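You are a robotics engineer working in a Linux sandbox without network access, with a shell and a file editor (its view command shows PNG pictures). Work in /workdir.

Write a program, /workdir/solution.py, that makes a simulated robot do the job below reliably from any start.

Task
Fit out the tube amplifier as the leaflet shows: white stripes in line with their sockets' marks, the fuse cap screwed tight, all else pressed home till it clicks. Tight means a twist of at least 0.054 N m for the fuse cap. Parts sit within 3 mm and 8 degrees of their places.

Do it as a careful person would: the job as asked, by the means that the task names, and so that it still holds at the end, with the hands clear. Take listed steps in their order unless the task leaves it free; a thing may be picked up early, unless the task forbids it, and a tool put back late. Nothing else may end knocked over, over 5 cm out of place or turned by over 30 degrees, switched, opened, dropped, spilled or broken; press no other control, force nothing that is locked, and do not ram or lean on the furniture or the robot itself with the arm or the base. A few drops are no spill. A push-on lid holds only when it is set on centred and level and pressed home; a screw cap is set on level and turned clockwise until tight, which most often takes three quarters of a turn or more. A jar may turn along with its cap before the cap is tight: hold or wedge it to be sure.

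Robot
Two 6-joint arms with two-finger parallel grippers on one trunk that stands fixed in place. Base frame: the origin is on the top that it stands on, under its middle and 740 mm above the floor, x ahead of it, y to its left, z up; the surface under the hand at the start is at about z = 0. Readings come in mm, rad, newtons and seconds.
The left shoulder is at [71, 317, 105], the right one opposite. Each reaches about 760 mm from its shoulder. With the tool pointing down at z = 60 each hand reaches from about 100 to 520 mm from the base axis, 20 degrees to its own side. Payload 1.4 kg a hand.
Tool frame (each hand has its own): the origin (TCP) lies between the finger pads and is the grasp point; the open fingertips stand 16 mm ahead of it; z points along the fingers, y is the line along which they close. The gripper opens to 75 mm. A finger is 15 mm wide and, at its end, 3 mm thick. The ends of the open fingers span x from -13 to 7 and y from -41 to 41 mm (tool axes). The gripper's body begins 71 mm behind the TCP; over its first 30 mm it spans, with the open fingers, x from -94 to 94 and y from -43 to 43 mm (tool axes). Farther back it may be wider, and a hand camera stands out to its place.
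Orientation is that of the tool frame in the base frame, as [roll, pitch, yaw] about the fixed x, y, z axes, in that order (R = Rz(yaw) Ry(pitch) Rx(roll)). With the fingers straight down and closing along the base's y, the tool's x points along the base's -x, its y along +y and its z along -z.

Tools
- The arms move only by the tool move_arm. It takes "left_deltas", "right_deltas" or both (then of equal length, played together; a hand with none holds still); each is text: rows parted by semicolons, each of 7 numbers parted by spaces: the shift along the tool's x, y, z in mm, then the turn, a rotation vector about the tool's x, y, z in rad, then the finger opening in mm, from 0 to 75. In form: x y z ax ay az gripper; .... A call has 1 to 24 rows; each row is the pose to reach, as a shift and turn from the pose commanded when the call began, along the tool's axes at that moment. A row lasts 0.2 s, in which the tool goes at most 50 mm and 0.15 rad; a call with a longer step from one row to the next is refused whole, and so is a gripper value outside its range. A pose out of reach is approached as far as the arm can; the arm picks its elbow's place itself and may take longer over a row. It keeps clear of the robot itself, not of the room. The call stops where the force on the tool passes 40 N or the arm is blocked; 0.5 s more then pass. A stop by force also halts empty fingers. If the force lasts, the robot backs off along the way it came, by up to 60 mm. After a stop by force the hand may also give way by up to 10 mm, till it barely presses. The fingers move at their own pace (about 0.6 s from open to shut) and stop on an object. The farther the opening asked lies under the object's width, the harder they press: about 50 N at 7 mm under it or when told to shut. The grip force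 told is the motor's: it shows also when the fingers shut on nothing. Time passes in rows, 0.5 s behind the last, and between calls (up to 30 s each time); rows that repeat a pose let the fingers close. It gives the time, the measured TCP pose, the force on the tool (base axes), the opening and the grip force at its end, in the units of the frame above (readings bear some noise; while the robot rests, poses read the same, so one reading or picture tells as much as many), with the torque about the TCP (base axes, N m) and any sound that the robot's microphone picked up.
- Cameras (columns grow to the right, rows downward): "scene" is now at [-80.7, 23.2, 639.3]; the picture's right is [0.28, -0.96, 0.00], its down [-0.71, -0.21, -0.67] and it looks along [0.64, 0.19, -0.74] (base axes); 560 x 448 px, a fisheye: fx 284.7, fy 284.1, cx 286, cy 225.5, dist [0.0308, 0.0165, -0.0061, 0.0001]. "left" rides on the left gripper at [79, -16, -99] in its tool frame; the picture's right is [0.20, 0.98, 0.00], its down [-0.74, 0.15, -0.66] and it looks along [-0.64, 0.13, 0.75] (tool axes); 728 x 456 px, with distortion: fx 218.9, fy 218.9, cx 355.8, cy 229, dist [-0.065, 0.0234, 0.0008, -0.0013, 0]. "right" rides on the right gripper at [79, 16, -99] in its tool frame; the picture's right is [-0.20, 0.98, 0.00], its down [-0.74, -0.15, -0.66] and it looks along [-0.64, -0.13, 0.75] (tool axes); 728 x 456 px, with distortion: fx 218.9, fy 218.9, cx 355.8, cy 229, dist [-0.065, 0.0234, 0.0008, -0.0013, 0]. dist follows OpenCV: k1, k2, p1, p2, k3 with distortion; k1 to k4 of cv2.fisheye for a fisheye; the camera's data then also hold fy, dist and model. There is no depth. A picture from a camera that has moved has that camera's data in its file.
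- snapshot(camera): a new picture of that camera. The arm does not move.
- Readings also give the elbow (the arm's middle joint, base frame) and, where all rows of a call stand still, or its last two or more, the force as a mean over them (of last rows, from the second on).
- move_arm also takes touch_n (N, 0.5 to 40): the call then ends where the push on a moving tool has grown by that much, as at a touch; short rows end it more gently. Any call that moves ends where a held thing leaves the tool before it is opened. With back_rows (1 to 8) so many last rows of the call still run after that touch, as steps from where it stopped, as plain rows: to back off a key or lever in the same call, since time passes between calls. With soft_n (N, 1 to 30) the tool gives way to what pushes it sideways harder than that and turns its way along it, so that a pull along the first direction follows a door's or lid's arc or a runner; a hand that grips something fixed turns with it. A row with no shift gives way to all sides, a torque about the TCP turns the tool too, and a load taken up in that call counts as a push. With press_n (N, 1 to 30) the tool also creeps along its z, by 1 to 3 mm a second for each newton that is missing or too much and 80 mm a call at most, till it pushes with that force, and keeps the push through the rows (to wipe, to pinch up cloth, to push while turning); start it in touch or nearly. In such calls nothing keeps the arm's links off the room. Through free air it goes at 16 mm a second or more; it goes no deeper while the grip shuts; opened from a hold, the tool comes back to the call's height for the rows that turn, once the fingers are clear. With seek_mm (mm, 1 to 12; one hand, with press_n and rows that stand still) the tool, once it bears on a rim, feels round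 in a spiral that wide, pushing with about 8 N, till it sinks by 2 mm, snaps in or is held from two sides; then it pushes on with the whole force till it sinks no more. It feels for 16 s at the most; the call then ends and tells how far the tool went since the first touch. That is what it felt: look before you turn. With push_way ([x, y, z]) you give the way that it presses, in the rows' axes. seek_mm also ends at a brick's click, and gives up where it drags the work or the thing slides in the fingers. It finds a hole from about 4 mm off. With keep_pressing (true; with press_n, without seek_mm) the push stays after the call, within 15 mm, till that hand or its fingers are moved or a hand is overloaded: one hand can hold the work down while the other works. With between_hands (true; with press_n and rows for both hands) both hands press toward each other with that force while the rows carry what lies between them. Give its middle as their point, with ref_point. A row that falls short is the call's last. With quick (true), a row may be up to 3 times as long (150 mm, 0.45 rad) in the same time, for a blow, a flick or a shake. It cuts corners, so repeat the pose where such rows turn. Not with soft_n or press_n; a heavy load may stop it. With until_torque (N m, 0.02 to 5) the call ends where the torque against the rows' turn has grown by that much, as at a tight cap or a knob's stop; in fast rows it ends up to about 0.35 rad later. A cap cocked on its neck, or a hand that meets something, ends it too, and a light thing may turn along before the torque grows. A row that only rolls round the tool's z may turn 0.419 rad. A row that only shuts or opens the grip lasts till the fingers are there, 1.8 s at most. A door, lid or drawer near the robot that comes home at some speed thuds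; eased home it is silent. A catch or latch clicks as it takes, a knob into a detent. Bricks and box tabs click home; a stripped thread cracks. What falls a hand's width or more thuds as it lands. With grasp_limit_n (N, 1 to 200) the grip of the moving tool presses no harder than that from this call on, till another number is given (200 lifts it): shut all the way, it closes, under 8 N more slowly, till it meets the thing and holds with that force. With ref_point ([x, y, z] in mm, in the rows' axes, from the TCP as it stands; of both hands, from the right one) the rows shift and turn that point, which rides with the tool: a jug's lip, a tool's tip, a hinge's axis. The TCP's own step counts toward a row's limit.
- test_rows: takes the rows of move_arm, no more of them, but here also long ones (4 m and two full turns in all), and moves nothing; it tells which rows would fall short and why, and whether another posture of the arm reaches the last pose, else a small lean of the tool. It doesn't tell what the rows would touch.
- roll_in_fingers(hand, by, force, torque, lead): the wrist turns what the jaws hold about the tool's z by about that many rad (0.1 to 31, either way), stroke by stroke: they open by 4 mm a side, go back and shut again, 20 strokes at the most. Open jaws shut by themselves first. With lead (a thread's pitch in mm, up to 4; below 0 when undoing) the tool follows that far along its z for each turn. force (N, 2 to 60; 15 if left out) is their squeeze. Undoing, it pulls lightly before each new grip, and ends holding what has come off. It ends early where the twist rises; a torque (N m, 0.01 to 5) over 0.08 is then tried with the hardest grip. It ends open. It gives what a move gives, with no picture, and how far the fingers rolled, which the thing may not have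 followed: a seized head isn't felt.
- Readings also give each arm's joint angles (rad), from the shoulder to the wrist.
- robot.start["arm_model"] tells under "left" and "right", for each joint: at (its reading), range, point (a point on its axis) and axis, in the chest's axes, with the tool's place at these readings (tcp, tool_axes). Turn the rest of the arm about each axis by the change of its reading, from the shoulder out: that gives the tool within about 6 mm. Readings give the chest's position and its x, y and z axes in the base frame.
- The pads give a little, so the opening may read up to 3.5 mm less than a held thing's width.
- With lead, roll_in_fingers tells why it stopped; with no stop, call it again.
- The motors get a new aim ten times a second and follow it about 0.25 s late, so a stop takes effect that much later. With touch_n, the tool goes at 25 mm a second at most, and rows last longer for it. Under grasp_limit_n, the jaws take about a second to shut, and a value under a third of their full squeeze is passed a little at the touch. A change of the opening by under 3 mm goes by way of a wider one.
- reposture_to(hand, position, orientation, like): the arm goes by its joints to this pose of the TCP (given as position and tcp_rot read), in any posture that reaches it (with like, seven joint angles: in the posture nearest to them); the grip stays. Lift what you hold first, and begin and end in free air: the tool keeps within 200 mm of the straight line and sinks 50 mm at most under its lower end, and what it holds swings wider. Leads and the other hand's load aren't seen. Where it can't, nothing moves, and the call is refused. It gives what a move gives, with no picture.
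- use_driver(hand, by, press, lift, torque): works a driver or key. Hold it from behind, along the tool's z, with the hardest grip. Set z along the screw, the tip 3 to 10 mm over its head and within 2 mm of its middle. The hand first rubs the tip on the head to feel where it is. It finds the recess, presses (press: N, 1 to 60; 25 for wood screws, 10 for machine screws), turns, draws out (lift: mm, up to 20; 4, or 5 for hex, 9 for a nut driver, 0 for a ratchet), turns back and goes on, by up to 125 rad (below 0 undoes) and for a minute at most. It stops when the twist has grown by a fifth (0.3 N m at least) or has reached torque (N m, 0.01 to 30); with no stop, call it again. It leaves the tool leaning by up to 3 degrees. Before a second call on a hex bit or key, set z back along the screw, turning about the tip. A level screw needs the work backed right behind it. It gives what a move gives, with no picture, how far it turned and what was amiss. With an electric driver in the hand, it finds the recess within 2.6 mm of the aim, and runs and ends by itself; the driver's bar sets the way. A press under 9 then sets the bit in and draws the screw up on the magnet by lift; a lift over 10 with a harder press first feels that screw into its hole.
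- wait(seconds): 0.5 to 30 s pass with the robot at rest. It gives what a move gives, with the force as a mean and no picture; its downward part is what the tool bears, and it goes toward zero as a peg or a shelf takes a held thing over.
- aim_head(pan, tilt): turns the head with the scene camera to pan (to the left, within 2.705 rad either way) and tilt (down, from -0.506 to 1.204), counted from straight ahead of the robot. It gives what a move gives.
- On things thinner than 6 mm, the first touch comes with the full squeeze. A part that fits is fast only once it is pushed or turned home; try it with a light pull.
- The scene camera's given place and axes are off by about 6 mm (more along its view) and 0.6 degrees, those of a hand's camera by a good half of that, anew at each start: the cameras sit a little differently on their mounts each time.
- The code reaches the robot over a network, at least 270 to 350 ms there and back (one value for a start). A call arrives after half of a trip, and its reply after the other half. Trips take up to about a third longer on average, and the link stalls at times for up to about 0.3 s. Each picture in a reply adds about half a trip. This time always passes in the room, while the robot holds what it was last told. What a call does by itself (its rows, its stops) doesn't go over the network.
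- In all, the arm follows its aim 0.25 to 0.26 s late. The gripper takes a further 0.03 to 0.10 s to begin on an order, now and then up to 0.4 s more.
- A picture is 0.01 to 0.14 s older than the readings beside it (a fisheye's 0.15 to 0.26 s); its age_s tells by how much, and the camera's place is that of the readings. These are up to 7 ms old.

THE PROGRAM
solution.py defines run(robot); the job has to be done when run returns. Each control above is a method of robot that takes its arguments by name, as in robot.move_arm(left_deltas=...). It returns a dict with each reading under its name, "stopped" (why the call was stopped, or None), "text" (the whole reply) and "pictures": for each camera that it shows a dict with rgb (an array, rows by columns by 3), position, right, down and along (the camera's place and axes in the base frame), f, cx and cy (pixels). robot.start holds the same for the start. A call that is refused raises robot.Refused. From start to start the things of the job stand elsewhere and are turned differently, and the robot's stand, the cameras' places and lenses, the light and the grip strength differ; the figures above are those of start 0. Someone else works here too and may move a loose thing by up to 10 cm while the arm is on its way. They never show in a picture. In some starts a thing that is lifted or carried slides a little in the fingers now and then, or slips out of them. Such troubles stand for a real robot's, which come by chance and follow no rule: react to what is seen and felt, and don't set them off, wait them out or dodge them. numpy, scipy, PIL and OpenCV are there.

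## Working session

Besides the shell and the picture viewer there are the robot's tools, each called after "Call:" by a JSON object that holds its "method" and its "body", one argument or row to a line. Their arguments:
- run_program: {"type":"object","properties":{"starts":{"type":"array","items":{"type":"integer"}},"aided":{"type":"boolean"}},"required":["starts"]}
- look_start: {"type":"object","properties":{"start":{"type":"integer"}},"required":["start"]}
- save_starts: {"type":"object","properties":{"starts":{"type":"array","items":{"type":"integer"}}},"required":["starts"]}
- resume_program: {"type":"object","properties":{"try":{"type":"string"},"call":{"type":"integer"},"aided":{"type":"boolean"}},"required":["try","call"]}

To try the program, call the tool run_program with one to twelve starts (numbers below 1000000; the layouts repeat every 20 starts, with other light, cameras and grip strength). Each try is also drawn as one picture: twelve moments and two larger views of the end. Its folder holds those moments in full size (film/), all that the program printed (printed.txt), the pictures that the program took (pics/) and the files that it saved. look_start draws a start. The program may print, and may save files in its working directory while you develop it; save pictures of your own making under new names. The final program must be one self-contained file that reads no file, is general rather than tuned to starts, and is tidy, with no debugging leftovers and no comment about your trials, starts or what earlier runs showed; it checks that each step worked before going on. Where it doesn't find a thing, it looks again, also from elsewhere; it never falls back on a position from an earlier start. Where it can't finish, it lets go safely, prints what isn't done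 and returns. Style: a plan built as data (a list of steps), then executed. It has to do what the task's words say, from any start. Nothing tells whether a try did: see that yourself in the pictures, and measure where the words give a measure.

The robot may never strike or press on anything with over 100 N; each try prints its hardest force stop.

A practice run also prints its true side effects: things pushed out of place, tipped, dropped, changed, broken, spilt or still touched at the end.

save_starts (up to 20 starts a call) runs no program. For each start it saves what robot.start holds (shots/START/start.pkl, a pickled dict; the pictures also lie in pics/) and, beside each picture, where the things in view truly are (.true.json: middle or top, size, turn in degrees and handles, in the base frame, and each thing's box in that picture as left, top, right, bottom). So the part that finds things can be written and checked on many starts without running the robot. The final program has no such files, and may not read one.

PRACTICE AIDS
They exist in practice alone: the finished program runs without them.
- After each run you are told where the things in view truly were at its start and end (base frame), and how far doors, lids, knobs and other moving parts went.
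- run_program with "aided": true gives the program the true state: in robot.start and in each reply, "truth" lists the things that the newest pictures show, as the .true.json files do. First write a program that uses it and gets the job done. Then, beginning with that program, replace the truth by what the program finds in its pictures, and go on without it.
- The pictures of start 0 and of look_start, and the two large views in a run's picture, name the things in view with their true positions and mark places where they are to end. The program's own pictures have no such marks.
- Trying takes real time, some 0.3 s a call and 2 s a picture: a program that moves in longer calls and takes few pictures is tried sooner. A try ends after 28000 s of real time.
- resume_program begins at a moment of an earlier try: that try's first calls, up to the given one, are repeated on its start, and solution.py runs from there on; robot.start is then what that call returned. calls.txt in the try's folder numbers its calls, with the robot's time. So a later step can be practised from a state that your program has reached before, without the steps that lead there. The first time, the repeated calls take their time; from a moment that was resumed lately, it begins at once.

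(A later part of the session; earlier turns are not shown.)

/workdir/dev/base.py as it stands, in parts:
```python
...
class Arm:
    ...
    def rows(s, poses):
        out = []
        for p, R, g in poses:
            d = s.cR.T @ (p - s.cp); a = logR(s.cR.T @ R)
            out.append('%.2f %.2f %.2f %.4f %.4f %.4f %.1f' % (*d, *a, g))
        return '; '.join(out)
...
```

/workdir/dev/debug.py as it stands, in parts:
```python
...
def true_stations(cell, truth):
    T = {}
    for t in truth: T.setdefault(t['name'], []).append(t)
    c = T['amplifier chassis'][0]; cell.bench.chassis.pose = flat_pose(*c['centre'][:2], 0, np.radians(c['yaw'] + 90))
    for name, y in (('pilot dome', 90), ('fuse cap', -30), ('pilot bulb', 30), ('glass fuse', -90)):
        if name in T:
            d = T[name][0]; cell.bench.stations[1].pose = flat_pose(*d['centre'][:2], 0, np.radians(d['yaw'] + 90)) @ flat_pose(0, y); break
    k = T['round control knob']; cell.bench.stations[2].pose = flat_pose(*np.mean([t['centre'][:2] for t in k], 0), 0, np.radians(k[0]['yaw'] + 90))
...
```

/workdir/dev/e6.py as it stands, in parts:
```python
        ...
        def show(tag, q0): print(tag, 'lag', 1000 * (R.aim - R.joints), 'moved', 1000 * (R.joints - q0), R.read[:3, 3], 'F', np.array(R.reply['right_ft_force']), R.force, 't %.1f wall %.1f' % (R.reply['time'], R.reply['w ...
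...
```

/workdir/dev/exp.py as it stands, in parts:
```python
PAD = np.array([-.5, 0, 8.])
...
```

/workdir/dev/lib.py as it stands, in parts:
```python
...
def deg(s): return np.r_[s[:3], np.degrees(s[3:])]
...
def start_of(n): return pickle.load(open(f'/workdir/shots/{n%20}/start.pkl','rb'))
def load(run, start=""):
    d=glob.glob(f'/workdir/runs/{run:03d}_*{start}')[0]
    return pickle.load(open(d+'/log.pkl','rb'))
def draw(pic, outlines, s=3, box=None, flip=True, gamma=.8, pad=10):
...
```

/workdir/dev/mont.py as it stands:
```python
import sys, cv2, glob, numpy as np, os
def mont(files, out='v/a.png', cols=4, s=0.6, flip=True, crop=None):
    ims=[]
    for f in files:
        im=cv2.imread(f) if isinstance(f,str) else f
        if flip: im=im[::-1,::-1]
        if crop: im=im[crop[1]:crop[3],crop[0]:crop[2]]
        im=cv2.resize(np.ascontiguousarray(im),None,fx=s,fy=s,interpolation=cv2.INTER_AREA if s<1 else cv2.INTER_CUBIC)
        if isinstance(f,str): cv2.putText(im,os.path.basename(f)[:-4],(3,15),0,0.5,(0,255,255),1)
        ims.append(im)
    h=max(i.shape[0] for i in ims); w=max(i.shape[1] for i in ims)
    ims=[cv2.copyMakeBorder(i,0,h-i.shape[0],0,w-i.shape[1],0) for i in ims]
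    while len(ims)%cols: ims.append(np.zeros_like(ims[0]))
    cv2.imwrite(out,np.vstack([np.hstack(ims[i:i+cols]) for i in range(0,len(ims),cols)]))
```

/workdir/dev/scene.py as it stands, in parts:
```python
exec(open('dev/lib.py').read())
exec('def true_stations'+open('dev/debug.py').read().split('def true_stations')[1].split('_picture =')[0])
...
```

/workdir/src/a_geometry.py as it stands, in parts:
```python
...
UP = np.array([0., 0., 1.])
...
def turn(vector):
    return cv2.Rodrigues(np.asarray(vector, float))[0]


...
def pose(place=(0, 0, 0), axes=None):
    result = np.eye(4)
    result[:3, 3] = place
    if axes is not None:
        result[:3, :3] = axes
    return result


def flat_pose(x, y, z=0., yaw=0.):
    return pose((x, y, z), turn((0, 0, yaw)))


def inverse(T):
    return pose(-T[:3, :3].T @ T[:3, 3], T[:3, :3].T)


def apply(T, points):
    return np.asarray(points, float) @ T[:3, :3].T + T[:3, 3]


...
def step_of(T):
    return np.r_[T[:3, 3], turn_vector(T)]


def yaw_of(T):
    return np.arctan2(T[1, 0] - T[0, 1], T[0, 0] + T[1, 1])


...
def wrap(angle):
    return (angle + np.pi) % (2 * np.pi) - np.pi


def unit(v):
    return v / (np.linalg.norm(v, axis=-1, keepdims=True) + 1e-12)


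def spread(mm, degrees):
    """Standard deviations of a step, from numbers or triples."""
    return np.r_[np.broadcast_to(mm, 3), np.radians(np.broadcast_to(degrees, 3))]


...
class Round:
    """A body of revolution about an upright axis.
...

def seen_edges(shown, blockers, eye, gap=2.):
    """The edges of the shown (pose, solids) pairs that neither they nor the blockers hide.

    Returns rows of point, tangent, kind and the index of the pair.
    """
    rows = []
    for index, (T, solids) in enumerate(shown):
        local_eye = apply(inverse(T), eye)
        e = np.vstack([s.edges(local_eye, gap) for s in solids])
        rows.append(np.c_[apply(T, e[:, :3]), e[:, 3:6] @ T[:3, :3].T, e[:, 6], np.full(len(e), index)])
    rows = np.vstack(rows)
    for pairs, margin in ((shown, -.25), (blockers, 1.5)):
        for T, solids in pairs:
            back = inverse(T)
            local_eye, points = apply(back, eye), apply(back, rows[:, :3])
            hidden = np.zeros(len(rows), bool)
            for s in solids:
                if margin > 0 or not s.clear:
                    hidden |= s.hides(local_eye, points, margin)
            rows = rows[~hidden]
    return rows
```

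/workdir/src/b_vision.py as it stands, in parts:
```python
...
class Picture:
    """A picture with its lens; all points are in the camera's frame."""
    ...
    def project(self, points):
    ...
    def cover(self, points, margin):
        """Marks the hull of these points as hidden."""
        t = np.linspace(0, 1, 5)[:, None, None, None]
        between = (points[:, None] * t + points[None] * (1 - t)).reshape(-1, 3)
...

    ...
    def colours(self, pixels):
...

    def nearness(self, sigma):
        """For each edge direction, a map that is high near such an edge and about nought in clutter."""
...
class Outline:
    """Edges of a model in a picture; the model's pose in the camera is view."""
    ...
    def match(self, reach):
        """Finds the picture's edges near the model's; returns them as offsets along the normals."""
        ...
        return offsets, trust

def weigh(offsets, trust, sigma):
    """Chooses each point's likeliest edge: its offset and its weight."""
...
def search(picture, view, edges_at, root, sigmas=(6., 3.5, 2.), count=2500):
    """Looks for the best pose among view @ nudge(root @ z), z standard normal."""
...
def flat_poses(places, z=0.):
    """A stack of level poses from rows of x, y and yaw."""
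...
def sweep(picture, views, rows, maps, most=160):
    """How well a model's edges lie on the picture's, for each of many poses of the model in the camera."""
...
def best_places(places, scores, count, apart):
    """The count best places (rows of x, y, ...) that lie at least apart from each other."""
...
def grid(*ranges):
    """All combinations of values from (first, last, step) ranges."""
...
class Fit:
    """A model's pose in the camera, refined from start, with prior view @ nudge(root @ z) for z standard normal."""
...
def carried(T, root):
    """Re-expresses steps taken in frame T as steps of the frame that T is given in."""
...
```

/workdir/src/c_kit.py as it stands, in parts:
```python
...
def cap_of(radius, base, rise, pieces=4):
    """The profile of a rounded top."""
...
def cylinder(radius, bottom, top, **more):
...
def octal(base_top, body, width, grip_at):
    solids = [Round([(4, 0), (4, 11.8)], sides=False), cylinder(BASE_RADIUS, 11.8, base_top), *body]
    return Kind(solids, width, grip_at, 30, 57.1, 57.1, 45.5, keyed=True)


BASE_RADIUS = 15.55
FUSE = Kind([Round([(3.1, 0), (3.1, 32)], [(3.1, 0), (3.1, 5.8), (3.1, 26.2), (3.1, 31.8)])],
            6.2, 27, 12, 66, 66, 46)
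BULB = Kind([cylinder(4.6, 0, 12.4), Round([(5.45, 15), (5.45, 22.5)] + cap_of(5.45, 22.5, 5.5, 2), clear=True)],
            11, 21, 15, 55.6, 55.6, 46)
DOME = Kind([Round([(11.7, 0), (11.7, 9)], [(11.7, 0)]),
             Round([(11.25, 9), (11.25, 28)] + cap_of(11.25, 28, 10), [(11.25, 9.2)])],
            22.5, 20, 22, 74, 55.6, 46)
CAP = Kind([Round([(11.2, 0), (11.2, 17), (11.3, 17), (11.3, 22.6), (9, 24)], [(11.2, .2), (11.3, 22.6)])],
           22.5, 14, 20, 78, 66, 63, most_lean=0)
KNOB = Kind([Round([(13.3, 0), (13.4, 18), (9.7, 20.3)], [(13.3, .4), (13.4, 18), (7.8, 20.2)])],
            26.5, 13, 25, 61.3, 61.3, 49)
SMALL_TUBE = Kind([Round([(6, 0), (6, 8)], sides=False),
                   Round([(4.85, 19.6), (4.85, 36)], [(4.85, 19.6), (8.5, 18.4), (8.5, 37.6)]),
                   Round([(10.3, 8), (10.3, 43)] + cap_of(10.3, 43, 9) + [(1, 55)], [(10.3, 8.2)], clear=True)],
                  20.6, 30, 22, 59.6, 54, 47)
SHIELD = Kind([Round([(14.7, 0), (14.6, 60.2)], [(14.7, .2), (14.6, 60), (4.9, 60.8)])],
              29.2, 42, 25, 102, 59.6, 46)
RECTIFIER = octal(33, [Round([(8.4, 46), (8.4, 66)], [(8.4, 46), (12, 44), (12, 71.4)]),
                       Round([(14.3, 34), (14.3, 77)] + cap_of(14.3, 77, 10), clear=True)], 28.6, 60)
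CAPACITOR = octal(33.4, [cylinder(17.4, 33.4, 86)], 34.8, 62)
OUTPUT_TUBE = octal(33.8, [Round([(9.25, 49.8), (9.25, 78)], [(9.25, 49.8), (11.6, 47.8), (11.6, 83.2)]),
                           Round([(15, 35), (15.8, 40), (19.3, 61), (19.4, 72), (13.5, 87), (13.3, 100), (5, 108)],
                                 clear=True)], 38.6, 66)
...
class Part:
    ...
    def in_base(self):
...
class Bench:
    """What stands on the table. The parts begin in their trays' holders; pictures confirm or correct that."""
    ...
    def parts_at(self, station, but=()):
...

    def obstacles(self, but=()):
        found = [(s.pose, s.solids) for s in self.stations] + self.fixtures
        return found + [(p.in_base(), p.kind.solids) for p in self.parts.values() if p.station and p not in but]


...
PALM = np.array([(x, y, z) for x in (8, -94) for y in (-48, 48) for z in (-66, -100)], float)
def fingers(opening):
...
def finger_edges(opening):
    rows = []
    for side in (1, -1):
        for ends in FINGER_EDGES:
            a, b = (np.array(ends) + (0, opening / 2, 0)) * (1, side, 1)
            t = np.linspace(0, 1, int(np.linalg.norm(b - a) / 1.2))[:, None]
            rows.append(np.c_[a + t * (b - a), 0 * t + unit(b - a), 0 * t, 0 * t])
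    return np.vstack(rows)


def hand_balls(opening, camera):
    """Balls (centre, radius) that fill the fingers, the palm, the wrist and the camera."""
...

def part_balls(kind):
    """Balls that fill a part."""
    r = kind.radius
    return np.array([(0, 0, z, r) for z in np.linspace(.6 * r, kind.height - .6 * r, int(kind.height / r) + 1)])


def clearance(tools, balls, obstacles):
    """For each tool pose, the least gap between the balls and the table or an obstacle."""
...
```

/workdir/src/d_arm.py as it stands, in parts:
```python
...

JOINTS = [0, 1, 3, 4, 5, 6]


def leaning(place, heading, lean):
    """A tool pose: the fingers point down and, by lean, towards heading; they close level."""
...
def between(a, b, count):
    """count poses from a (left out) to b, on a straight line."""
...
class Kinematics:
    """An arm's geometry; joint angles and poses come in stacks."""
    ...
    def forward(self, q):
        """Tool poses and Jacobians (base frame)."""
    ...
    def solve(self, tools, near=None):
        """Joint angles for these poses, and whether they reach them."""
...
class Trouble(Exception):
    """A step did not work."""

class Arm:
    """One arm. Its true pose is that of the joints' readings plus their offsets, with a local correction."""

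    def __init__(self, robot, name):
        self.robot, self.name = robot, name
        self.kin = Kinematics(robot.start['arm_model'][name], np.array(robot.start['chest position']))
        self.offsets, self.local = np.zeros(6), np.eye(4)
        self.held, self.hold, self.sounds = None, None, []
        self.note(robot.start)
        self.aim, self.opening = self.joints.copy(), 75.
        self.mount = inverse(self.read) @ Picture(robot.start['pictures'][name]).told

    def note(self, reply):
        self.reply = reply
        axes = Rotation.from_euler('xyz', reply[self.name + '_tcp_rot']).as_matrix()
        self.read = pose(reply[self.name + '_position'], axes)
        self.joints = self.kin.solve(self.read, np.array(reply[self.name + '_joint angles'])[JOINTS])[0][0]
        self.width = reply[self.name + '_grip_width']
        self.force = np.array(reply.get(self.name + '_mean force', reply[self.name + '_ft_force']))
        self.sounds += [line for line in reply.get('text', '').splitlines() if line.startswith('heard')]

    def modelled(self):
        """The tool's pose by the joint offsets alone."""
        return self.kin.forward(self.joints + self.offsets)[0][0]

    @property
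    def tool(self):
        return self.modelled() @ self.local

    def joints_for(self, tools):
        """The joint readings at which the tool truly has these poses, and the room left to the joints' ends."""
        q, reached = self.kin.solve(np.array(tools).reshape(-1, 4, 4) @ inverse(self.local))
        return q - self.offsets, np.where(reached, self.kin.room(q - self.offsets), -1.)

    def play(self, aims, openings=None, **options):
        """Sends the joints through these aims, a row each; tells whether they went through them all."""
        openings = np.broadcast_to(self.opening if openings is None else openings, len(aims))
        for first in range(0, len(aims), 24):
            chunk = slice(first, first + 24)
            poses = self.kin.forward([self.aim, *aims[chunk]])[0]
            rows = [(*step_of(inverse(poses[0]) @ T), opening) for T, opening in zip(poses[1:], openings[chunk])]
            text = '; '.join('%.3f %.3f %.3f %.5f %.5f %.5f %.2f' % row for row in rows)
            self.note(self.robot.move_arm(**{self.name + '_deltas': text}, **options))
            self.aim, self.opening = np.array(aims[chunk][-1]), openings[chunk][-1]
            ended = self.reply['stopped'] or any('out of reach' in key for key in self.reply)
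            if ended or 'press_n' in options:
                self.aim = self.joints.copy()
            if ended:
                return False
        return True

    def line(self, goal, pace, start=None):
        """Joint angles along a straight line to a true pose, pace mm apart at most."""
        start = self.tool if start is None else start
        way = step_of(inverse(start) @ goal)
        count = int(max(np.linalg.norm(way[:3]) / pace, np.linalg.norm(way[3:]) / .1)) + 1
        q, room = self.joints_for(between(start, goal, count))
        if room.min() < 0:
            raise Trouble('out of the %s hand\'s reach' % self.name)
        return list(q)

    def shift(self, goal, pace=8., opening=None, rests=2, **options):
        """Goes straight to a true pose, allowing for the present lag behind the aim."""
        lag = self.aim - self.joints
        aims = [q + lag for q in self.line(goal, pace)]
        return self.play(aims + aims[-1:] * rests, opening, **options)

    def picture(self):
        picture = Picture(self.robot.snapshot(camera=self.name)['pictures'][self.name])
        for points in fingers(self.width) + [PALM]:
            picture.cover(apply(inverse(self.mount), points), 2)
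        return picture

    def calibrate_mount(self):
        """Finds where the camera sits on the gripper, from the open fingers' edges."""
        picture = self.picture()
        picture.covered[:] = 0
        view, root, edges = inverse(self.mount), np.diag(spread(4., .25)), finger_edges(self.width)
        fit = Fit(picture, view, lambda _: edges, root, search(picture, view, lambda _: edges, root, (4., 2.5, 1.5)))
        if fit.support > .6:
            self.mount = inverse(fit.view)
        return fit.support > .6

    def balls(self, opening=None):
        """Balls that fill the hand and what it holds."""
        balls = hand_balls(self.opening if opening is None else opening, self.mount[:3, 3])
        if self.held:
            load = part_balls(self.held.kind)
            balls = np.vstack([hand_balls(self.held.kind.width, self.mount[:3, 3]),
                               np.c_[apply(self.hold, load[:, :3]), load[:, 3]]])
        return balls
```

```bash
cd /workdir && export OMP_NUM_THREADS=1 && cat > dev/pres.py <<'EOF'
exec(open('dev/lib.py').read())
B=Bench(); res={}; ims={}
for st in (1,3,5):
    LOG,SH=load(12,'start%d'%st)
    for sh in SH:
        if 'view' not in sh or sh['station']=='chassis': continue
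        p=B.parts[sh['tag']]; pic=Picture(sh['data'])
        for pts in fingers(sh['width'])+[PALM]: pic.cover(apply(inverse(sh['mount']),pts),2)
        def fit_at(T):
            others=[(inverse(T)@X,s) for X,s in B.parts_at(p.station,[p])]
            shown=[(np.eye(4),p.kind.solids),(inverse(T),p.station.solids)]
            def ed(v):
                r=seen_edges(shown,others,inverse(v)[:3,3],1.); return r[r[:,7]==0]
            return Fit(pic,sh['view']@T,ed,np.diag(spread((1.5,1.5,.4),(.7,.7,.01))))
        f=fit_at(p.pose); g=[fit_at(pose((dx,dy,0))@p.pose).support for dx,dy in ((-25,0),(0,25),(20,-20),(-15,-15))]
        e=step_of(inverse(sh['view']@p.pose)@f.view)
        res.setdefault(p.name.rstrip(' 123'),[]).append((f.support,f.count,max(g),*deg(e)[:5]))
        if f.count: ims.setdefault(p.name.rstrip(' 123'),draw(pic,[(f.outline.pixels,f.weight)],s=3))
for k,v in res.items():
    v=np.array(v); print(k.ljust(12),'present',v[:,0].round(2),'n',v[:,1].min(),'absent max',v[:,2].max().round(2),'rms',np.sqrt((v[:,3:]**2).mean(0)))
mont(list(ims.values()),'v/a.png',5,1,False)
EOF
python3 dev/pres.py
```

```text
bulb         present [0.61 0.65 0.66] n 65.0 absent max 0.31 rms [0.17 0.16 0.03 0.08 0.2 ]
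fuse         present [0.75 0.77 0.61] n 69.0 absent max 0.34 rms [0.16 0.24 0.06 0.15 0.08]
dome         present [0.79 0.85 0.82] n 148.0 absent max 0.3 rms [0.22 0.11 0.15 0.18 0.27]
fuse cap     present [0.82 0.81 0.78] n 151.0 absent max 0.34 rms [0.14 0.21 0.32 0.08 0.16]
small tube   present [0.56 0.58 0.58 0.65 0.67 0.63 0.55 0.6  0.62] n 277.0 absent max 0.32 rms [0.18 0.12 0.12 0.26 0.37]
shield       present [0.73 0.76 0.74 0.8  0.75 0.75 0.59 0.57 0.66] n 293.0 absent max 0.3 rms [0.12 0.18 0.17 0.13 0.17]
knob         present [0.59 0.73 0.94 0.92 0.75 0.68 0.79] n 168.0 absent max 0.37 rms [0.19 0.18 0.16 0.22 0.57]
rectifier    present [0.77 0.59 0.79 0.72 0.76 0.6 ] n 237.0 absent max 0.31 rms [0.33 0.23 0.69 0.26 0.34]
capacitor    present [0.7  0.71 0.6  0.69 0.62 0.67] n 249.0 absent max 0.29 rms [0.22 0.48 0.44 1.4  0.57]
output tube  present [0.57 0.61 0.58 0.58 0.66 0.62 0.68 0.66 0.65 0.52 0.66 0.62] n 356.0 absent max 0.31 rms [0.42 0.37 0.39 0.33 0.25]
```

View /workdir/v/a.png

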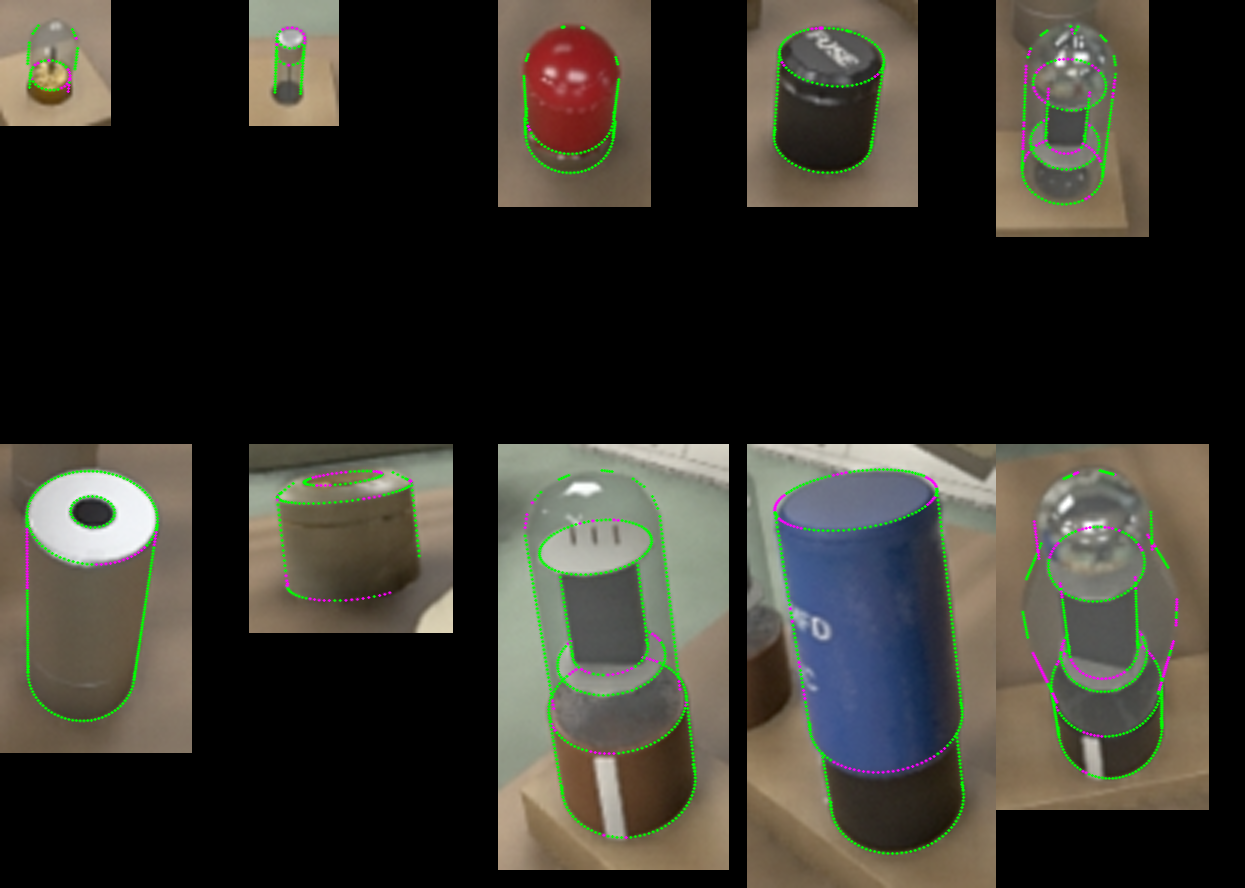

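```bash
cd /workdir && export OMP_NUM_THREADS=1 && python3 - <<'EOF'
p='src/c_kit.py'; s=open(p).read()
s=s.replace("Round([(4.85, 19.6), (4.85, 36)], [(4.85, 19.6), (8.5, 18.4), (8.5, 37.6)]),","Round([(5, 19), (5, 37)], [(8.5, 18.4), (8.5, 37.6)], sides=False),")
s=s.replace("Round([(8.4, 46), (8.4, 66)], [(8.4, 46), (12, 44), (12, 71.4)]),","Round([(9, 45), (9, 68)], [(12, 44), (12, 71.4)], sides=False),")
s=s.replace("Round([(9.25, 49.8), (9.25, 78)], [(9.25, 49.8), (11.6, 47.8), (11.6, 83.2)]),","Round([(9.5, 49), (9.5, 80)], [(11.6, 47.8), (11.6, 83.2)], sides=False),")
open(p,'w').write(s)
EOF
cat > dev/resid.py <<'EOF'
exec(open('dev/lib.py').read())
import collections
B=Bench(); E=collections.defaultdict(list)
names={id(v):k for k,v in globals().items() if isinstance(v,Kind)}
for st in (1,3,4,5,8,12):
    LOG,SH=load(12,'start%d'%st)
    for sh in SH:
        if 'view' not in sh or sh['station']=='chassis': continue
        pic=Picture(sh['data'])
        for pts in fingers(sh['width'])+[PALM]: pic.cover(apply(inverse(sh['mount']),pts),2)
        S=[s for s in B.stations if s.name==sh['station']][0]; shown=[(np.eye(4),S.solids)]+B.parts_at(S)
        view=Fit(pic,sh['view'],lambda v: seen_edges(shown,[],inverse(v)[:3,3]),np.diag(spread(3,1)),sigmas=(1.2,1,.7)).view
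        for p in B.parts.values():
            if p.station is not S or np.linalg.norm(apply(view@p.pose,(0,0,20)))>210: continue
            T=p.pose; others=[(inverse(T)@X,s) for X,s in B.parts_at(S,[p])]
            r=seen_edges([(np.eye(4),p.kind.solids),(inverse(T),S.solids)],others,inverse(view@T)[:3,3],1.); r=r[r[:,7]==0]
            if len(r)<10: continue
            o=Outline(pic,view@T,r)
            if len(o.rows)<10: continue
            off,tr=o.match(4); off,w=weigh(off,tr,1.6)
            sl=np.einsum('ni,nij->nj',o.normals,o.moves[:,:,:3]); P=o.rows[:,:3]; rad=np.hypot(P[:,0],P[:,1]); dr=(sl[:,:2]*P[:,:2]).sum(1)/rad; eye=inverse(view@T)[:3,3]
            for i in range(len(P)):
                ring=abs(o.rows[i,5])<1e-6
                key=('ring %.2f %.1f'%(rad[i],P[i,2])) if ring else 'side z%d'%(P[i,2]//12*12)
                E[names[id(p.kind)],key].append((dr[i],sl[i,2]*ring,off[i],w[i],P[i,:2]@eye[:2]>0))
for (k,key),v in sorted(E.items()):
    v=np.array(v); x=np.zeros(2)
    for _ in range(8):
        w=v[:,3]/(1+((v[:,2]-v[:,:2]@x)/.5)**2); x=np.linalg.solve(v[:,:2].T@(v[:,:2]*w[:,None])+np.diag([3,3]),v[:,:2].T@(w*v[:,2]))
    res=v[:,2]-v[:,:2]@x; g=v[:,3]>.2
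    print(k.ljust(12),key.ljust(16),'dr %5.2f dz %5.2f'%tuple(x),'n',len(v),'w %.2f'%v[:,3].mean(),'mad %.2f'%np.median(np.abs(res[g])),'near %.1f'%v[:,4].mean())
EOF
python3 dev/resid.py 2>&1 | grep -v Warn
```

```text
BULB         ring 4.60 12.4   dr -0.17 dz -0.02 n 1057 w 0.73 mad 0.47 near 0.5
BULB         side z0          dr  0.27 dz  0.00 n 336 w 0.74 mad 0.88 near 1.0
BULB         side z12         dr -0.05 dz  0.00 n 668 w 0.75 mad 0.21 near 0.8
BULB         side z24         dr  0.38 dz  0.00 n 123 w 0.53 mad 0.31 near 0.0
CAP          ring 11.20 0.2   dr  0.08 dz  0.46 n 1003 w 0.94 mad 0.11 near 0.9
CAP          ring 11.30 22.6  dr -0.18 dz -0.23 n 1901 w 0.74 mad 0.42 near 0.5
CAP          side z0          dr  0.04 dz  0.00 n 658 w 0.94 mad 0.14 near 1.0
CAP          side z12         dr -0.00 dz  0.00 n 605 w 0.95 mad 0.14 near 1.0
CAPACITOR    ring 15.55 11.8  dr  0.06 dz  0.11 n 1363 w 0.90 mad 0.15 near 1.0
CAPACITOR    ring 15.55 33.4  dr  0.25 dz  0.33 n 90 w 0.67 mad 0.14 near 1.0
CAPACITOR    ring 17.40 33.4  dr -0.08 dz -0.25 n 1623 w 0.82 mad 0.34 near 1.0
CAPACITOR    ring 17.40 86.0  dr -0.19 dz  0.03 n 3410 w 0.64 mad 0.54 near 0.5
CAPACITOR    side z12         dr  0.16 dz  0.00 n 633 w 0.88 mad 0.22 near 1.0
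CAPACITOR    side z24         dr  0.08 dz  0.00 n 406 w 0.88 mad 0.34 near 1.0
CAPACITOR    side z36         dr  0.04 dz  0.00 n 786 w 0.86 mad 0.30 near 1.0
CAPACITOR    side z48         dr  0.09 dz  0.00 n 756 w 0.86 mad 0.32 near 1.0
CAPACITOR    side z60         dr  0.11 dz  0.00 n 766 w 0.87 mad 0.31 near 1.0
CAPACITOR    side z72         dr  0.08 dz  0.00 n 778 w 0.90 mad 0.27 near 1.0
CAPACITOR    side z84         dr -0.08 dz  0.00 n 132 w 0.85 mad 0.34 near 1.0
DOME         ring 11.25 9.2   dr  0.11 dz -0.26 n 758 w 0.76 mad 0.32 near 0.9
DOME         ring 11.70 0.0   dr  0.20 dz  0.49 n 788 w 0.68 mad 0.18 near 0.9
DOME         side z0          dr  0.06 dz  0.00 n 538 w 0.69 mad 0.55 near 1.0
DOME         side z12         dr  0.05 dz  0.00 n 544 w 0.84 mad 0.33 near 1.0
DOME         side z24         dr  0.16 dz  0.00 n 500 w 0.84 mad 0.32 near 0.4
FUSE         ring 3.10 26.2   dr -0.00 dz  0.02 n 246 w 0.76 mad 0.20 near 0.8
FUSE         ring 3.10 31.8   dr -0.38 dz -0.36 n 389 w 0.77 mad 0.39 near 0.5
FUSE         side z12         dr -0.09 dz  0.00 n 540 w 0.90 mad 0.15 near 1.0
FUSE         side z24         dr -0.04 dz  0.00 n 348 w 0.80 mad 0.33 near 1.0
KNOB         ring 13.30 0.4   dr  0.08 dz  0.16 n 1577 w 0.80 mad 0.18 near 1.0
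KNOB         ring 13.40 18.0  dr  0.07 dz  0.04 n 3104 w 0.93 mad 0.15 near 0.5
KNOB         ring 7.80 20.2   dr  0.14 dz  0.06 n 2117 w 0.90 mad 0.27 near 0.5
KNOB         side z0          dr  0.07 dz  0.00 n 943 w 0.79 mad 0.21 near 1.0
KNOB         side z12         dr -0.01 dz  0.00 n 634 w 0.83 mad 0.37 near 0.8
OUTPUT_TUBE  ring 11.60 47.8  dr  0.09 dz  0.24 n 3085 w 0.78 mad 0.29 near 0.7
OUTPUT_TUBE  ring 11.60 83.2  dr  0.11 dz  0.17 n 4977 w 0.66 mad 0.47 near 0.5
OUTPUT_TUBE  ring 15.55 11.8  dr  0.07 dz  0.13 n 2393 w 0.88 mad 0.17 near 1.0
OUTPUT_TUBE  ring 15.55 33.8  dr -0.07 dz -0.28 n 5055 w 0.75 mad 0.45 near 0.6
OUTPUT_TUBE  side z12         dr  0.10 dz  0.00 n 1285 w 0.81 mad 0.25 near 1.0
OUTPUT_TUBE  side z24         dr  0.21 dz  0.00 n 1267 w 0.85 mad 0.32 near 1.0
OUTPUT_TUBE  side z36         dr  0.13 dz  0.00 n 1419 w 0.67 mad 0.31 near 1.0
OUTPUT_TUBE  side z48         dr  0.08 dz  0.00 n 1472 w 0.63 mad 0.21 near 1.0
OUTPUT_TUBE  side z60         dr  0.05 dz  0.00 n 1555 w 0.67 mad 0.19 near 1.0
OUTPUT_TUBE  side z72         dr -0.26 dz  0.00 n 1736 w 0.64 mad 0.27 near 0.2
OUTPUT_TUBE  side z84         dr -0.02 dz  0.00 n 1611 w 0.65 mad 0.34 near 0.8
OUTPUT_TUBE  side z96         dr  0.01 dz  0.00 n 1999 w 0.67 mad 0.76 near 0.4
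RECTIFIER    ring 12.00 44.0  dr  0.18 dz  0.14 n 784 w 0.88 mad 0.23 near 0.7
RECTIFIER    ring 12.00 71.4  dr  0.22 dz  0.31 n 1221 w 0.88 mad 0.24 near 0.5
RECTIFIER    ring 15.55 11.8  dr  0.10 dz  0.09 n 699 w 0.89 mad 0.20 near 1.0
RECTIFIER    ring 15.55 33.0  dr  0.36 dz  0.04 n 1162 w 0.70 mad 0.46 near 0.6
RECTIFIER    side z12         dr  0.09 dz  0.00 n 336 w 0.87 mad 0.23 near 1.0
RECTIFIER    side z24         dr  0.21 dz  0.00 n 304 w 0.82 mad 0.28 near 1.0
RECTIFIER    side z36         dr  0.05 dz  0.00 n 335 w 0.64 mad 0.24 near 1.0
RECTIFIER    side z48         dr  0.07 dz  0.00 n 348 w 0.71 mad 0.18 near 1.0
RECTIFIER    side z60         dr  0.09 dz  0.00 n 367 w 0.71 mad 0.19 near 1.0
RECTIFIER    side z72         dr  0.04 dz  0.00 n 430 w 0.71 mad 0.37 near 0.4
RECTIFIER    side z84         dr  0.08 dz  0.00 n 122 w 0.68 mad 0.24 near 0.0
SHIELD       ring 14.60 60.0  dr -0.02 dz  0.02 n 4807 w 0.83 mad 0.45 near 0.5
SHIELD       ring 14.70 0.2   dr  0.04 dz  0.13 n 2354 w 0.64 mad 0.17 near 1.0
SHIELD       ring 4.90 60.8   dr -0.21 dz -0.18 n 1571 w 0.93 mad 0.26 near 0.5
SHIELD       side z0          dr  0.04 dz  0.00 n 1231 w 0.64 mad 0.14 near 1.0
SHIELD       side z12         dr  0.13 dz  0.00 n 1254 w 0.68 mad 0.21 near 1.0
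SHIELD       side z24         dr -0.00 dz  0.00 n 1276 w 0.74 mad 0.12 near 1.0
SHIELD       side z36         dr  0.01 dz  0.00 n 1273 w 0.76 mad 0.11 near 1.0
SHIELD       side z48         dr  0.02 dz  0.00 n 1246 w 0.69 mad 0.25 near 1.0
SMALL_TUBE   ring 10.30 8.2   dr  0.08 dz  0.35 n 5123 w 0.60 mad 0.29 near 0.6
SMALL_TUBE   ring 8.50 18.4   dr  0.03 dz  0.07 n 3794 w 0.71 mad 0.26 near 0.6
SMALL_TUBE   ring 8.50 37.6   dr  0.01 dz -0.06 n 4831 w 0.51 mad 0.69 near 0.5
SMALL_TUBE   side z0          dr  0.03 dz  0.00 n 760 w 0.82 mad 0.12 near 1.0
SMALL_TUBE   side z12         dr  0.00 dz  0.00 n 2327 w 0.70 mad 0.13 near 1.0
SMALL_TUBE   side z24         dr -0.05 dz  0.00 n 2320 w 0.67 mad 0.13 near 1.0
SMALL_TUBE   side z36         dr -0.03 dz  0.00 n 2386 w 0.62 mad 0.34 near 0.6
SMALL_TUBE   side z48         dr -0.03 dz  0.00 n 941 w 0.56 mad 0.78 near 0.6
```

```bash
cd /workdir && grep -hE "STROKE|Tz/|\[[0-9]+ move" runs/011_start7/printed.txt | cut -c1-220; grep -hE "sink|heard" runs/006_start7/printed.txt | cut -c1-135 | head -40; python3 - <<'EOF'
p='src/c_kit.py'; s=open(p).read()
for a,b in [("(4, 11.8)], sides=False), cylinder(BASE_RADIUS, 11.8,","(4, 11.9)], sides=False), cylinder(BASE_RADIUS, 11.9,"),("BASE_RADIUS = 15.55","BASE_RADIUS = 15.65"),
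 ("(3.1, 26.2), (3.1, 31.8)]","(3.1, 26.2), (2.75, 31.45)]"),("[(3.1, 0), (3.1, 32)]","[(3.05, 0), (3.05, 31), (2.7, 31.5)]"),("cylinder(4.6, 0, 12.4)","cylinder(4.5, 0, 12.4)"),
 ("Round([(11.7, 0), (11.7, 9)], [(11.7, 0)])","Round([(11.8, 0), (11.8, 9)], [(11.9, .5)])"),("Round([(11.25, 9), (11.25, 28)] + cap_of(11.25, 28, 10), [(11.25, 9.2)])","Round([(11.3, 9), (11.3, 28)] + cap_of(11.3, 28, 10), [(11.35, 9)])"),
 ("Round([(11.2, 0), (11.2, 17), (11.3, 17), (11.3, 22.6), (9, 24)], [(11.2, .2), (11.3, 22.6)])","Round([(11.25, 0), (11.3, 22.4), (9, 24)], [(11.25, .6), (11.15, 22.4)])"),
 ("[(13.3, 0), (13.4, 18), (9.7, 20.3)], [(13.3, .4), (13.4, 18), (7.8, 20.2)]","[(13.4, 0), (13.4, 18), (9.7, 20.3)], [(13.4, .55), (13.45, 18), (7.9, 20.25)]"),
 ("[(10.3, 8.2)]","[(10.35, 8.55)]"),("(14.7, .2), (14.6, 60), (4.9, 60.8)","(14.7, .3), (14.6, 60), (4.7, 60.6)"),
 ("[(12, 44), (12, 71.4)]","[(12.2, 44.1), (12.2, 71.7)]"),("[(14.3, 34), (14.3, 77)] + cap_of(14.3, 77, 10)","[(14.4, 34), (14.4, 77)] + cap_of(14.4, 77, 10)"),
 ("octal(33.4, [cylinder(17.4, 33.4, 86)]","octal(33.4, [cylinder(17.45, 33.2, 85.9)]"),("[(11.6, 47.8), (11.6, 83.2)]","[(11.7, 48), (11.7, 83.4)]"),("octal(33.8,","octal(33.5,"),("(19.4, 72), (13.5, 87)","(19.3, 72), (13.4, 87)")]:
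    assert a in s,a; s=s.replace(a,b)
open(p,'w').write(s)
EOF
```

```text
STROKE 6 grip 7.2 22.5
  Tz/lag/Fz 0.06/-3/-1.4 -0.02/-4/1.3 0.09/-8/0.5 0.09/-9/0.8 0.02/-4/0.0 [(148.0, [64.0, 89.0], 1)] off [-0.15  0.08 -0.55]
STROKE 6 grip 4.3 22.8
  Tz/lag/Fz 0.07/-5/0.4 0.05/-10/0.7 0.07/-7/1.1 0.03/-6/2.1 0.05/-6/2.8 [(12.0, [62.0, 86.0], 0)] off [-0.04 -1.2   0.71]
STROKE 6 grip 6.3 22.6
  Tz/lag/Fz 0.09/-9/-0.5 0.05/-10/-0.6 0.05/-9/0.3 0.05/-10/0.3 0.09/-6/-1.1 [(-125.0, [62.0, 86.0], 0)] off [-0.49  0.01 -0.8 ]
STROKE 6 grip 9.6 22.4
  Tz/lag/Fz 0.06/-9/-0.1 0.06/-11/1.6 0.07/-10/0.0 0.03/-11/-1.0 0.09/-17/1.1 [(99.0, [61.0, 85.0], 0)] off [-0.22 -0.69 -0.22]
STROKE 12 grip 9.1 22.1
  Tz/lag/Fz 0.08/-4/0.3 0.06/-9/1.5 0.04/-13/0.5 0.08/-10/1.4 0.07/-6/2.9 [(-39.0, [61.0, 85.0], 0)] off [-0.36 -0.39  0.16]
STROKE 25 grip 20.7 22.0
  Tz/lag/Fz 0.07/-9/0.8 0.05/-11/-0.4 0.03/-10/0.5 0.06/-5/-1.1 0.06/-9/-1.7 [(-175.0, [60.0, 84.0], 0)] off [-0.2  -0.68 -0.18]
STROKE 200 grip 54.4 21.3
   [134 move_arm] stopped in row 4 (left hand): the held thing left the tool; the commanded pose is now the measured one | stopped in row 4 (left hand): the held thing left the tool; the commanded pose is now the measure
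   [25 move_arm] None | heard: snap
   [84 move_arm] None | heard: snap
   [113 move_arm] None | heard: snap
   [143 move_arm] None | heard: snap
```

```bash
cd /workdir && python3 - <<'EOF'
p='src/d_arm.py'; s=open(p).read()
s=s.replace('''JOINTS = [0, 1, 3, 4, 5, 6]
''','''JOINTS = [0, 1, 3, 4, 5, 6]                              # the six of the seven readings that move
FRICTION = np.array([3., 7., 4., 4., 5., 4.5]) / 1000    # rad by which a moving joint trails its aim
STIFFNESS = np.array([80., 80., 80., 10., 10., 10.])     # N m per rad between a joint and its aim
''')
s=s[:s.index('class Arm:')]+'''class Arm:
    """One arm. Its true pose is that of the joints' readings plus their offsets, with a local correction."""

    def __init__(self, robot, name):
        self.robot, self.name = robot, name
        self.kin = Kinematics(robot.start['arm_model'][name], np.array(robot.start['chest position']))
        self.offsets, self.local, self.sag = np.zeros(6), np.eye(4), np.zeros(6)
        self.held, self.hold, self.hold_doubt, self.snaps = None, None, None, 0
        self.note(robot.start)
        self.aim, self.opening = self.joints.copy(), self.width
        self.mount = inverse(self.read) @ Picture(robot.start['pictures'][name]).told
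        self.mount_known = False

    def note(self, reply):
        axes = Rotation.from_euler('xyz', reply[self.name + '_tcp_rot']).as_matrix()
        self.read = pose(reply[self.name + '_position'], axes)
        self.joints = self.kin.solve(self.read, np.array(reply[self.name + '_joint angles'])[JOINTS])[0][0]
        self.width, self.twist = reply[self.name + '_grip_width'], reply[self.name + '_torque'][2]
        self.snaps += any(line.startswith('heard') and ('snap' in line or 'click' in line)
                          for line in reply.get('text', '').splitlines())

    def modelled(self):
        """The tool's pose by the joint offsets alone."""
        return self.kin.forward(self.joints + self.offsets)[0][0]

    @property
    def tool(self):
        return self.modelled() @ self.local

    def joints_for(self, tools):
        """The joint readings at which the tool truly has these poses, and the room left to the joints' ends."""
        q, reached = self.kin.solve(np.array(tools).reshape(-1, 4, 4) @ inverse(self.local))
        return q - self.offsets, np.where(reached, self.kin.room(q - self.offsets), -1.)

    def play(self, aims, opening=None, **options):
        """Sends the joints through these aims, a row each, or more rows where one would be too long."""
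        self.opening = self.opening if opening is None else min(opening, 75.)
        aims = np.array([self.aim, *aims])
        poses, rows = self.kin.forward(aims)[0], []
        for a, b, start, end in zip(aims, aims[1:], poses, poses[1:]):
            way = step_of(inverse(start) @ end)
            count = int(max(np.linalg.norm(way[:3]) / 38, np.linalg.norm(way[3:]) / .125)) + 1
            rows += list(np.linspace(a, b, count + 1)[1:])
        for first in range(0, len(rows), 24):
            chunk = rows[first:first + 24]
            start, *poses = self.kin.forward([self.aim, *chunk])[0]
            text = '; '.join('%.3f %.3f %.3f %.5f %.5f %.5f %.2f' % (*step_of(inverse(start) @ T), self.opening)
                             for T in poses)
            try:
                reply = self.robot.move_arm(**{self.name + '_deltas': text}, **options)
            except self.robot.Refused as refusal:
                raise Trouble(f'a move of the {self.name} hand was refused: {refusal}')
            self.note(reply)
            stop = reply['stopped'] or next((key for key in reply if 'out of reach' in key), None)
            self.aim = self.joints.copy() if stop else chunk[-1]
            if stop:
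                raise Trouble(stop)
            if self.held and not self.grips(self.held.kind):
                raise Trouble(f'the {self.held.name} left the fingers')

    def line(self, goal, pace, start=None):
        """Joint angles along a straight line to a true pose, pace mm apart at most."""
        start = self.tool if start is None else start
        way = step_of(inverse(start) @ goal)
        count = int(max(np.linalg.norm(way[:3]) / pace, np.linalg.norm(way[3:]) / .1)) + 1
        q, room = self.joints_for(between(start, goal, count))
        if room.min() < 0:
            raise Trouble(f"a place is out of the {self.name} hand's reach")
        return q

    def glide(self, goal, pace=6.):
        """Goes straight to a true pose; joints that move are led by their friction."""
        path = self.line(goal, pace)
        change = path[-1] - self.joints
        lead = np.where(np.abs(change) > .003, np.sign(change) * FRICTION + self.sag, self.aim - self.joints)
        self.play(np.vstack([path, path[-1], path[-1]]) + lead)

    def miss(self, goal):
        """How far the tool is from a pose: sideways and in height."""
        miss = (goal - self.tool)[:3, 3]
        return np.hypot(*miss[:2]), abs(miss[2])

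    def approach(self, goal, along=-UP, within=.7, tries=3):
        """Comes to a true pose along a direction.

        Each joint first backs off, then runs one way only: so its friction is known, and it can go straight on.
        """
        q, beyond = self.joints_for([goal, pose(4 * along) @ goal])[0]
        way = np.where(beyond > q, 1., -1.)
        back = way * (2 * FRICTION + .006)
        for _ in range(tries):
            top = pose(-max((goal - self.tool)[:3, 3] @ along, 0) * along) @ goal
            across, lead = self.line(top, 8.), way * FRICTION + self.sag
            turning = across[-1] - np.outer([1, 1, .6, .3, .1], back)
            self.play(np.vstack([across - back, turning, self.line(goal, 6., top), q, q]) + lead)
            self.sag = self.sag + .6 * (self.aim - self.joints - lead)
            sideways, height = self.miss(goal)
            if sideways < within and height < 1 + within:
                break

    def pushing(self, force, point):
        """By how much the aims must lead the joints for the tool to push with just this force at this point."""
        J, lever = self.kin.forward(self.joints + self.offsets)[1][0], point - self.tool[:3, 3]
        return J.T @ np.r_[force, 1000 * np.cross(lever / 1000, force)] / 1000 / STIFFNESS

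    def relax(self):
        """Takes the load off the joints."""
        self.play(np.linspace(self.aim, self.joints + self.sag, 5)[1:])

    def shut(self, force):
        self.play([self.aim] * 6, 0., grasp_limit_n=force)

    def open(self, opening):
        self.held = None
        self.play([self.aim] * 3, opening)

    def grips(self, kind):
        """Whether the shut fingers have something as thick as this kind between them."""
        return kind.width - 4 < self.width < kind.width + 2.5

    def picture(self):
        picture = Picture(self.robot.snapshot(camera=self.name)['pictures'][self.name])
        if not self.mount_known and self.width > 60:
            self.find_mount(picture)
        for points in fingers(self.width) + [PALM]:
            picture.cover(apply(inverse(self.mount), points), 2)
        return picture

    def find_mount(self, picture):
        """Finds where the camera sits on the gripper, from the open fingers' edges."""
        view, root, edges = inverse(self.mount), np.diag(spread(4., .25)), finger_edges(self.width)
        fit = Fit(picture, view, lambda _: edges, root, search(picture, view, lambda _: edges, root, (4., 2.5, 1.5)))
        if fit.support > .6:
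            self.mount, self.mount_known = inverse(fit.view), True

    def balls(self, opening):
        """Balls that fill the hand and what it holds."""
        if not self.held:
            return hand_balls(opening, self.mount[:3, 3])
        load = part_balls(self.held.kind)
        return np.vstack([hand_balls(self.width, self.mount[:3, 3]), np.c_[apply(self.hold, load[:, :3]), load[:, 3]]])


'''
s=s.replace("np.r_[force, 1000 * np.cross(lever / 1000, force)] / 1000","np.r_[force, np.cross(lever, force)] / 1000")
open(p,'w').write(s)
EOF
cat > src/e_cell.py <<'EOF'
# ---------------------------------------------------------------- seeing and moving

SEEN = .45      # the share of a model's edges that a picture must show for the thing to count as found


class Cell:
    """The robot at its bench. Sightings refine the stations' poses and the arms' joint offsets."""

    def __init__(self, robot):
        self.robot, self.bench = robot, Bench()
        self.left, self.right = self.arms = [Arm(robot, 'left'), Arm(robot, 'right')]
        self.bench.fixtures = [(np.eye(4), [Round([(70, 0), (70, 135)], at=arm.kin.base)]) for arm in self.arms]
        self.bench.fixtures.append((np.eye(4), [Round([(35, 0), (35, 700)], at=(-20, 0))]))
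        joints = np.radians([1., 1.5, 1.5, 2., 2., 3.])
        self.doubt = np.diag(np.r_[joints, joints, np.zeros(9)] ** 2)

    # ---- the scene camera

    def locate(self, station, picture):
        """Looks for a station in a picture of the scene camera; tells whether it is there."""
        shown, camera = [(np.eye(4), station.solids)] + self.bench.parts_at(station), inverse(picture.told)

        def edges_at(view):
            return seen_edges(shown, [], inverse(view)[:3, 3], 4.)

        places = grid((*station.area[0], 12), (*station.area[1], 12), (-.7, .7, .07))
        rows = edges_at(camera @ flat_pose(*places[:, :2].mean(0)))
        scores = sweep(picture, camera @ flat_poses(places), rows, picture.nearness(3.))
        fine, found = picture.nearness(1.2), []
        for place in best_places(places, scores, 6, 25):
            views = camera @ flat_poses(place + grid((-12, 12, 3), (-12, 12, 3), (-.08, .08, .02)))
            view = views[np.argmax(sweep(picture, views, edges_at(views[len(views) // 2]), fine, 300))]
            view = Fit(picture, view, edges_at, np.diag(spread(4., (.4, .4, 1.2))), sigmas=(1.5, 1., .7)).view
            found.append((sweep(picture, view[None], edges_at(view), fine, 1000)[0], picture.told @ view))
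        score, T = max(found, key=lambda f: f[0])
        if score > .38:
            station.pose, k = flat_pose(*T[:2, 3], 0, yaw_of(T)), 12 + 3 * self.bench.stations.index(station)
            self.doubt[k:k + 3], self.doubt[:, k:k + 3] = 0, 0
            self.doubt[k:k + 3, k:k + 3] = np.diag([8., 8., np.radians(1.)]) ** 2
        return score > .38

    def locate_all(self, stations, picture=None):
        """Finds these stations with the scene camera, turning the head and the arms aside for another view."""
        for view in [None] * bool(picture) + [(.2, 1., 0), (.6, .9, .5), (-.2, .9, .5), (.2, .8, 1.)]:
            if view:
                if view[2]:
                    for arm in self.arms:
                        self.park(arm, view[2])
                self.robot.aim_head(pan=view[0], tilt=view[1])
                picture = Picture(self.robot.snapshot(camera='scene')['pictures']['scene'])
            stations = [station for station in stations if not self.locate(station, picture)]
            if not stations:
                return
        raise Trouble('the %s is not to be seen' % stations[0].name)

    # ---- the hands' cameras

    def sighting_slopes(self, arm, station):
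        """How the tool's pose in a station (as a step of the tool) depends on the offsets and that station's pose."""
        slopes, tool = np.zeros((6, 21)), arm.modelled()
        J, back = arm.kin.forward(arm.joints + arm.offsets)[1][0], tool[:3, :3].T
        i, j = 6 * self.arms.index(arm), 12 + 3 * self.bench.stations.index(station)
        slopes[:, i:i + 6] = np.vstack([back @ J[:3], back @ J[3:]])
        slopes[:, j:j + 3] = -carried(inverse(tool) @ station.pose, np.eye(6)[:, [0, 1, 5]])
        return slopes

    def learn(self, arm, station, tool_in_station):
        """A Kalman step for the joint offsets and the stations' poses."""
        slopes = self.sighting_slopes(arm, station)
        miss = step_of(inverse(arm.modelled()) @ station.pose @ tool_in_station)
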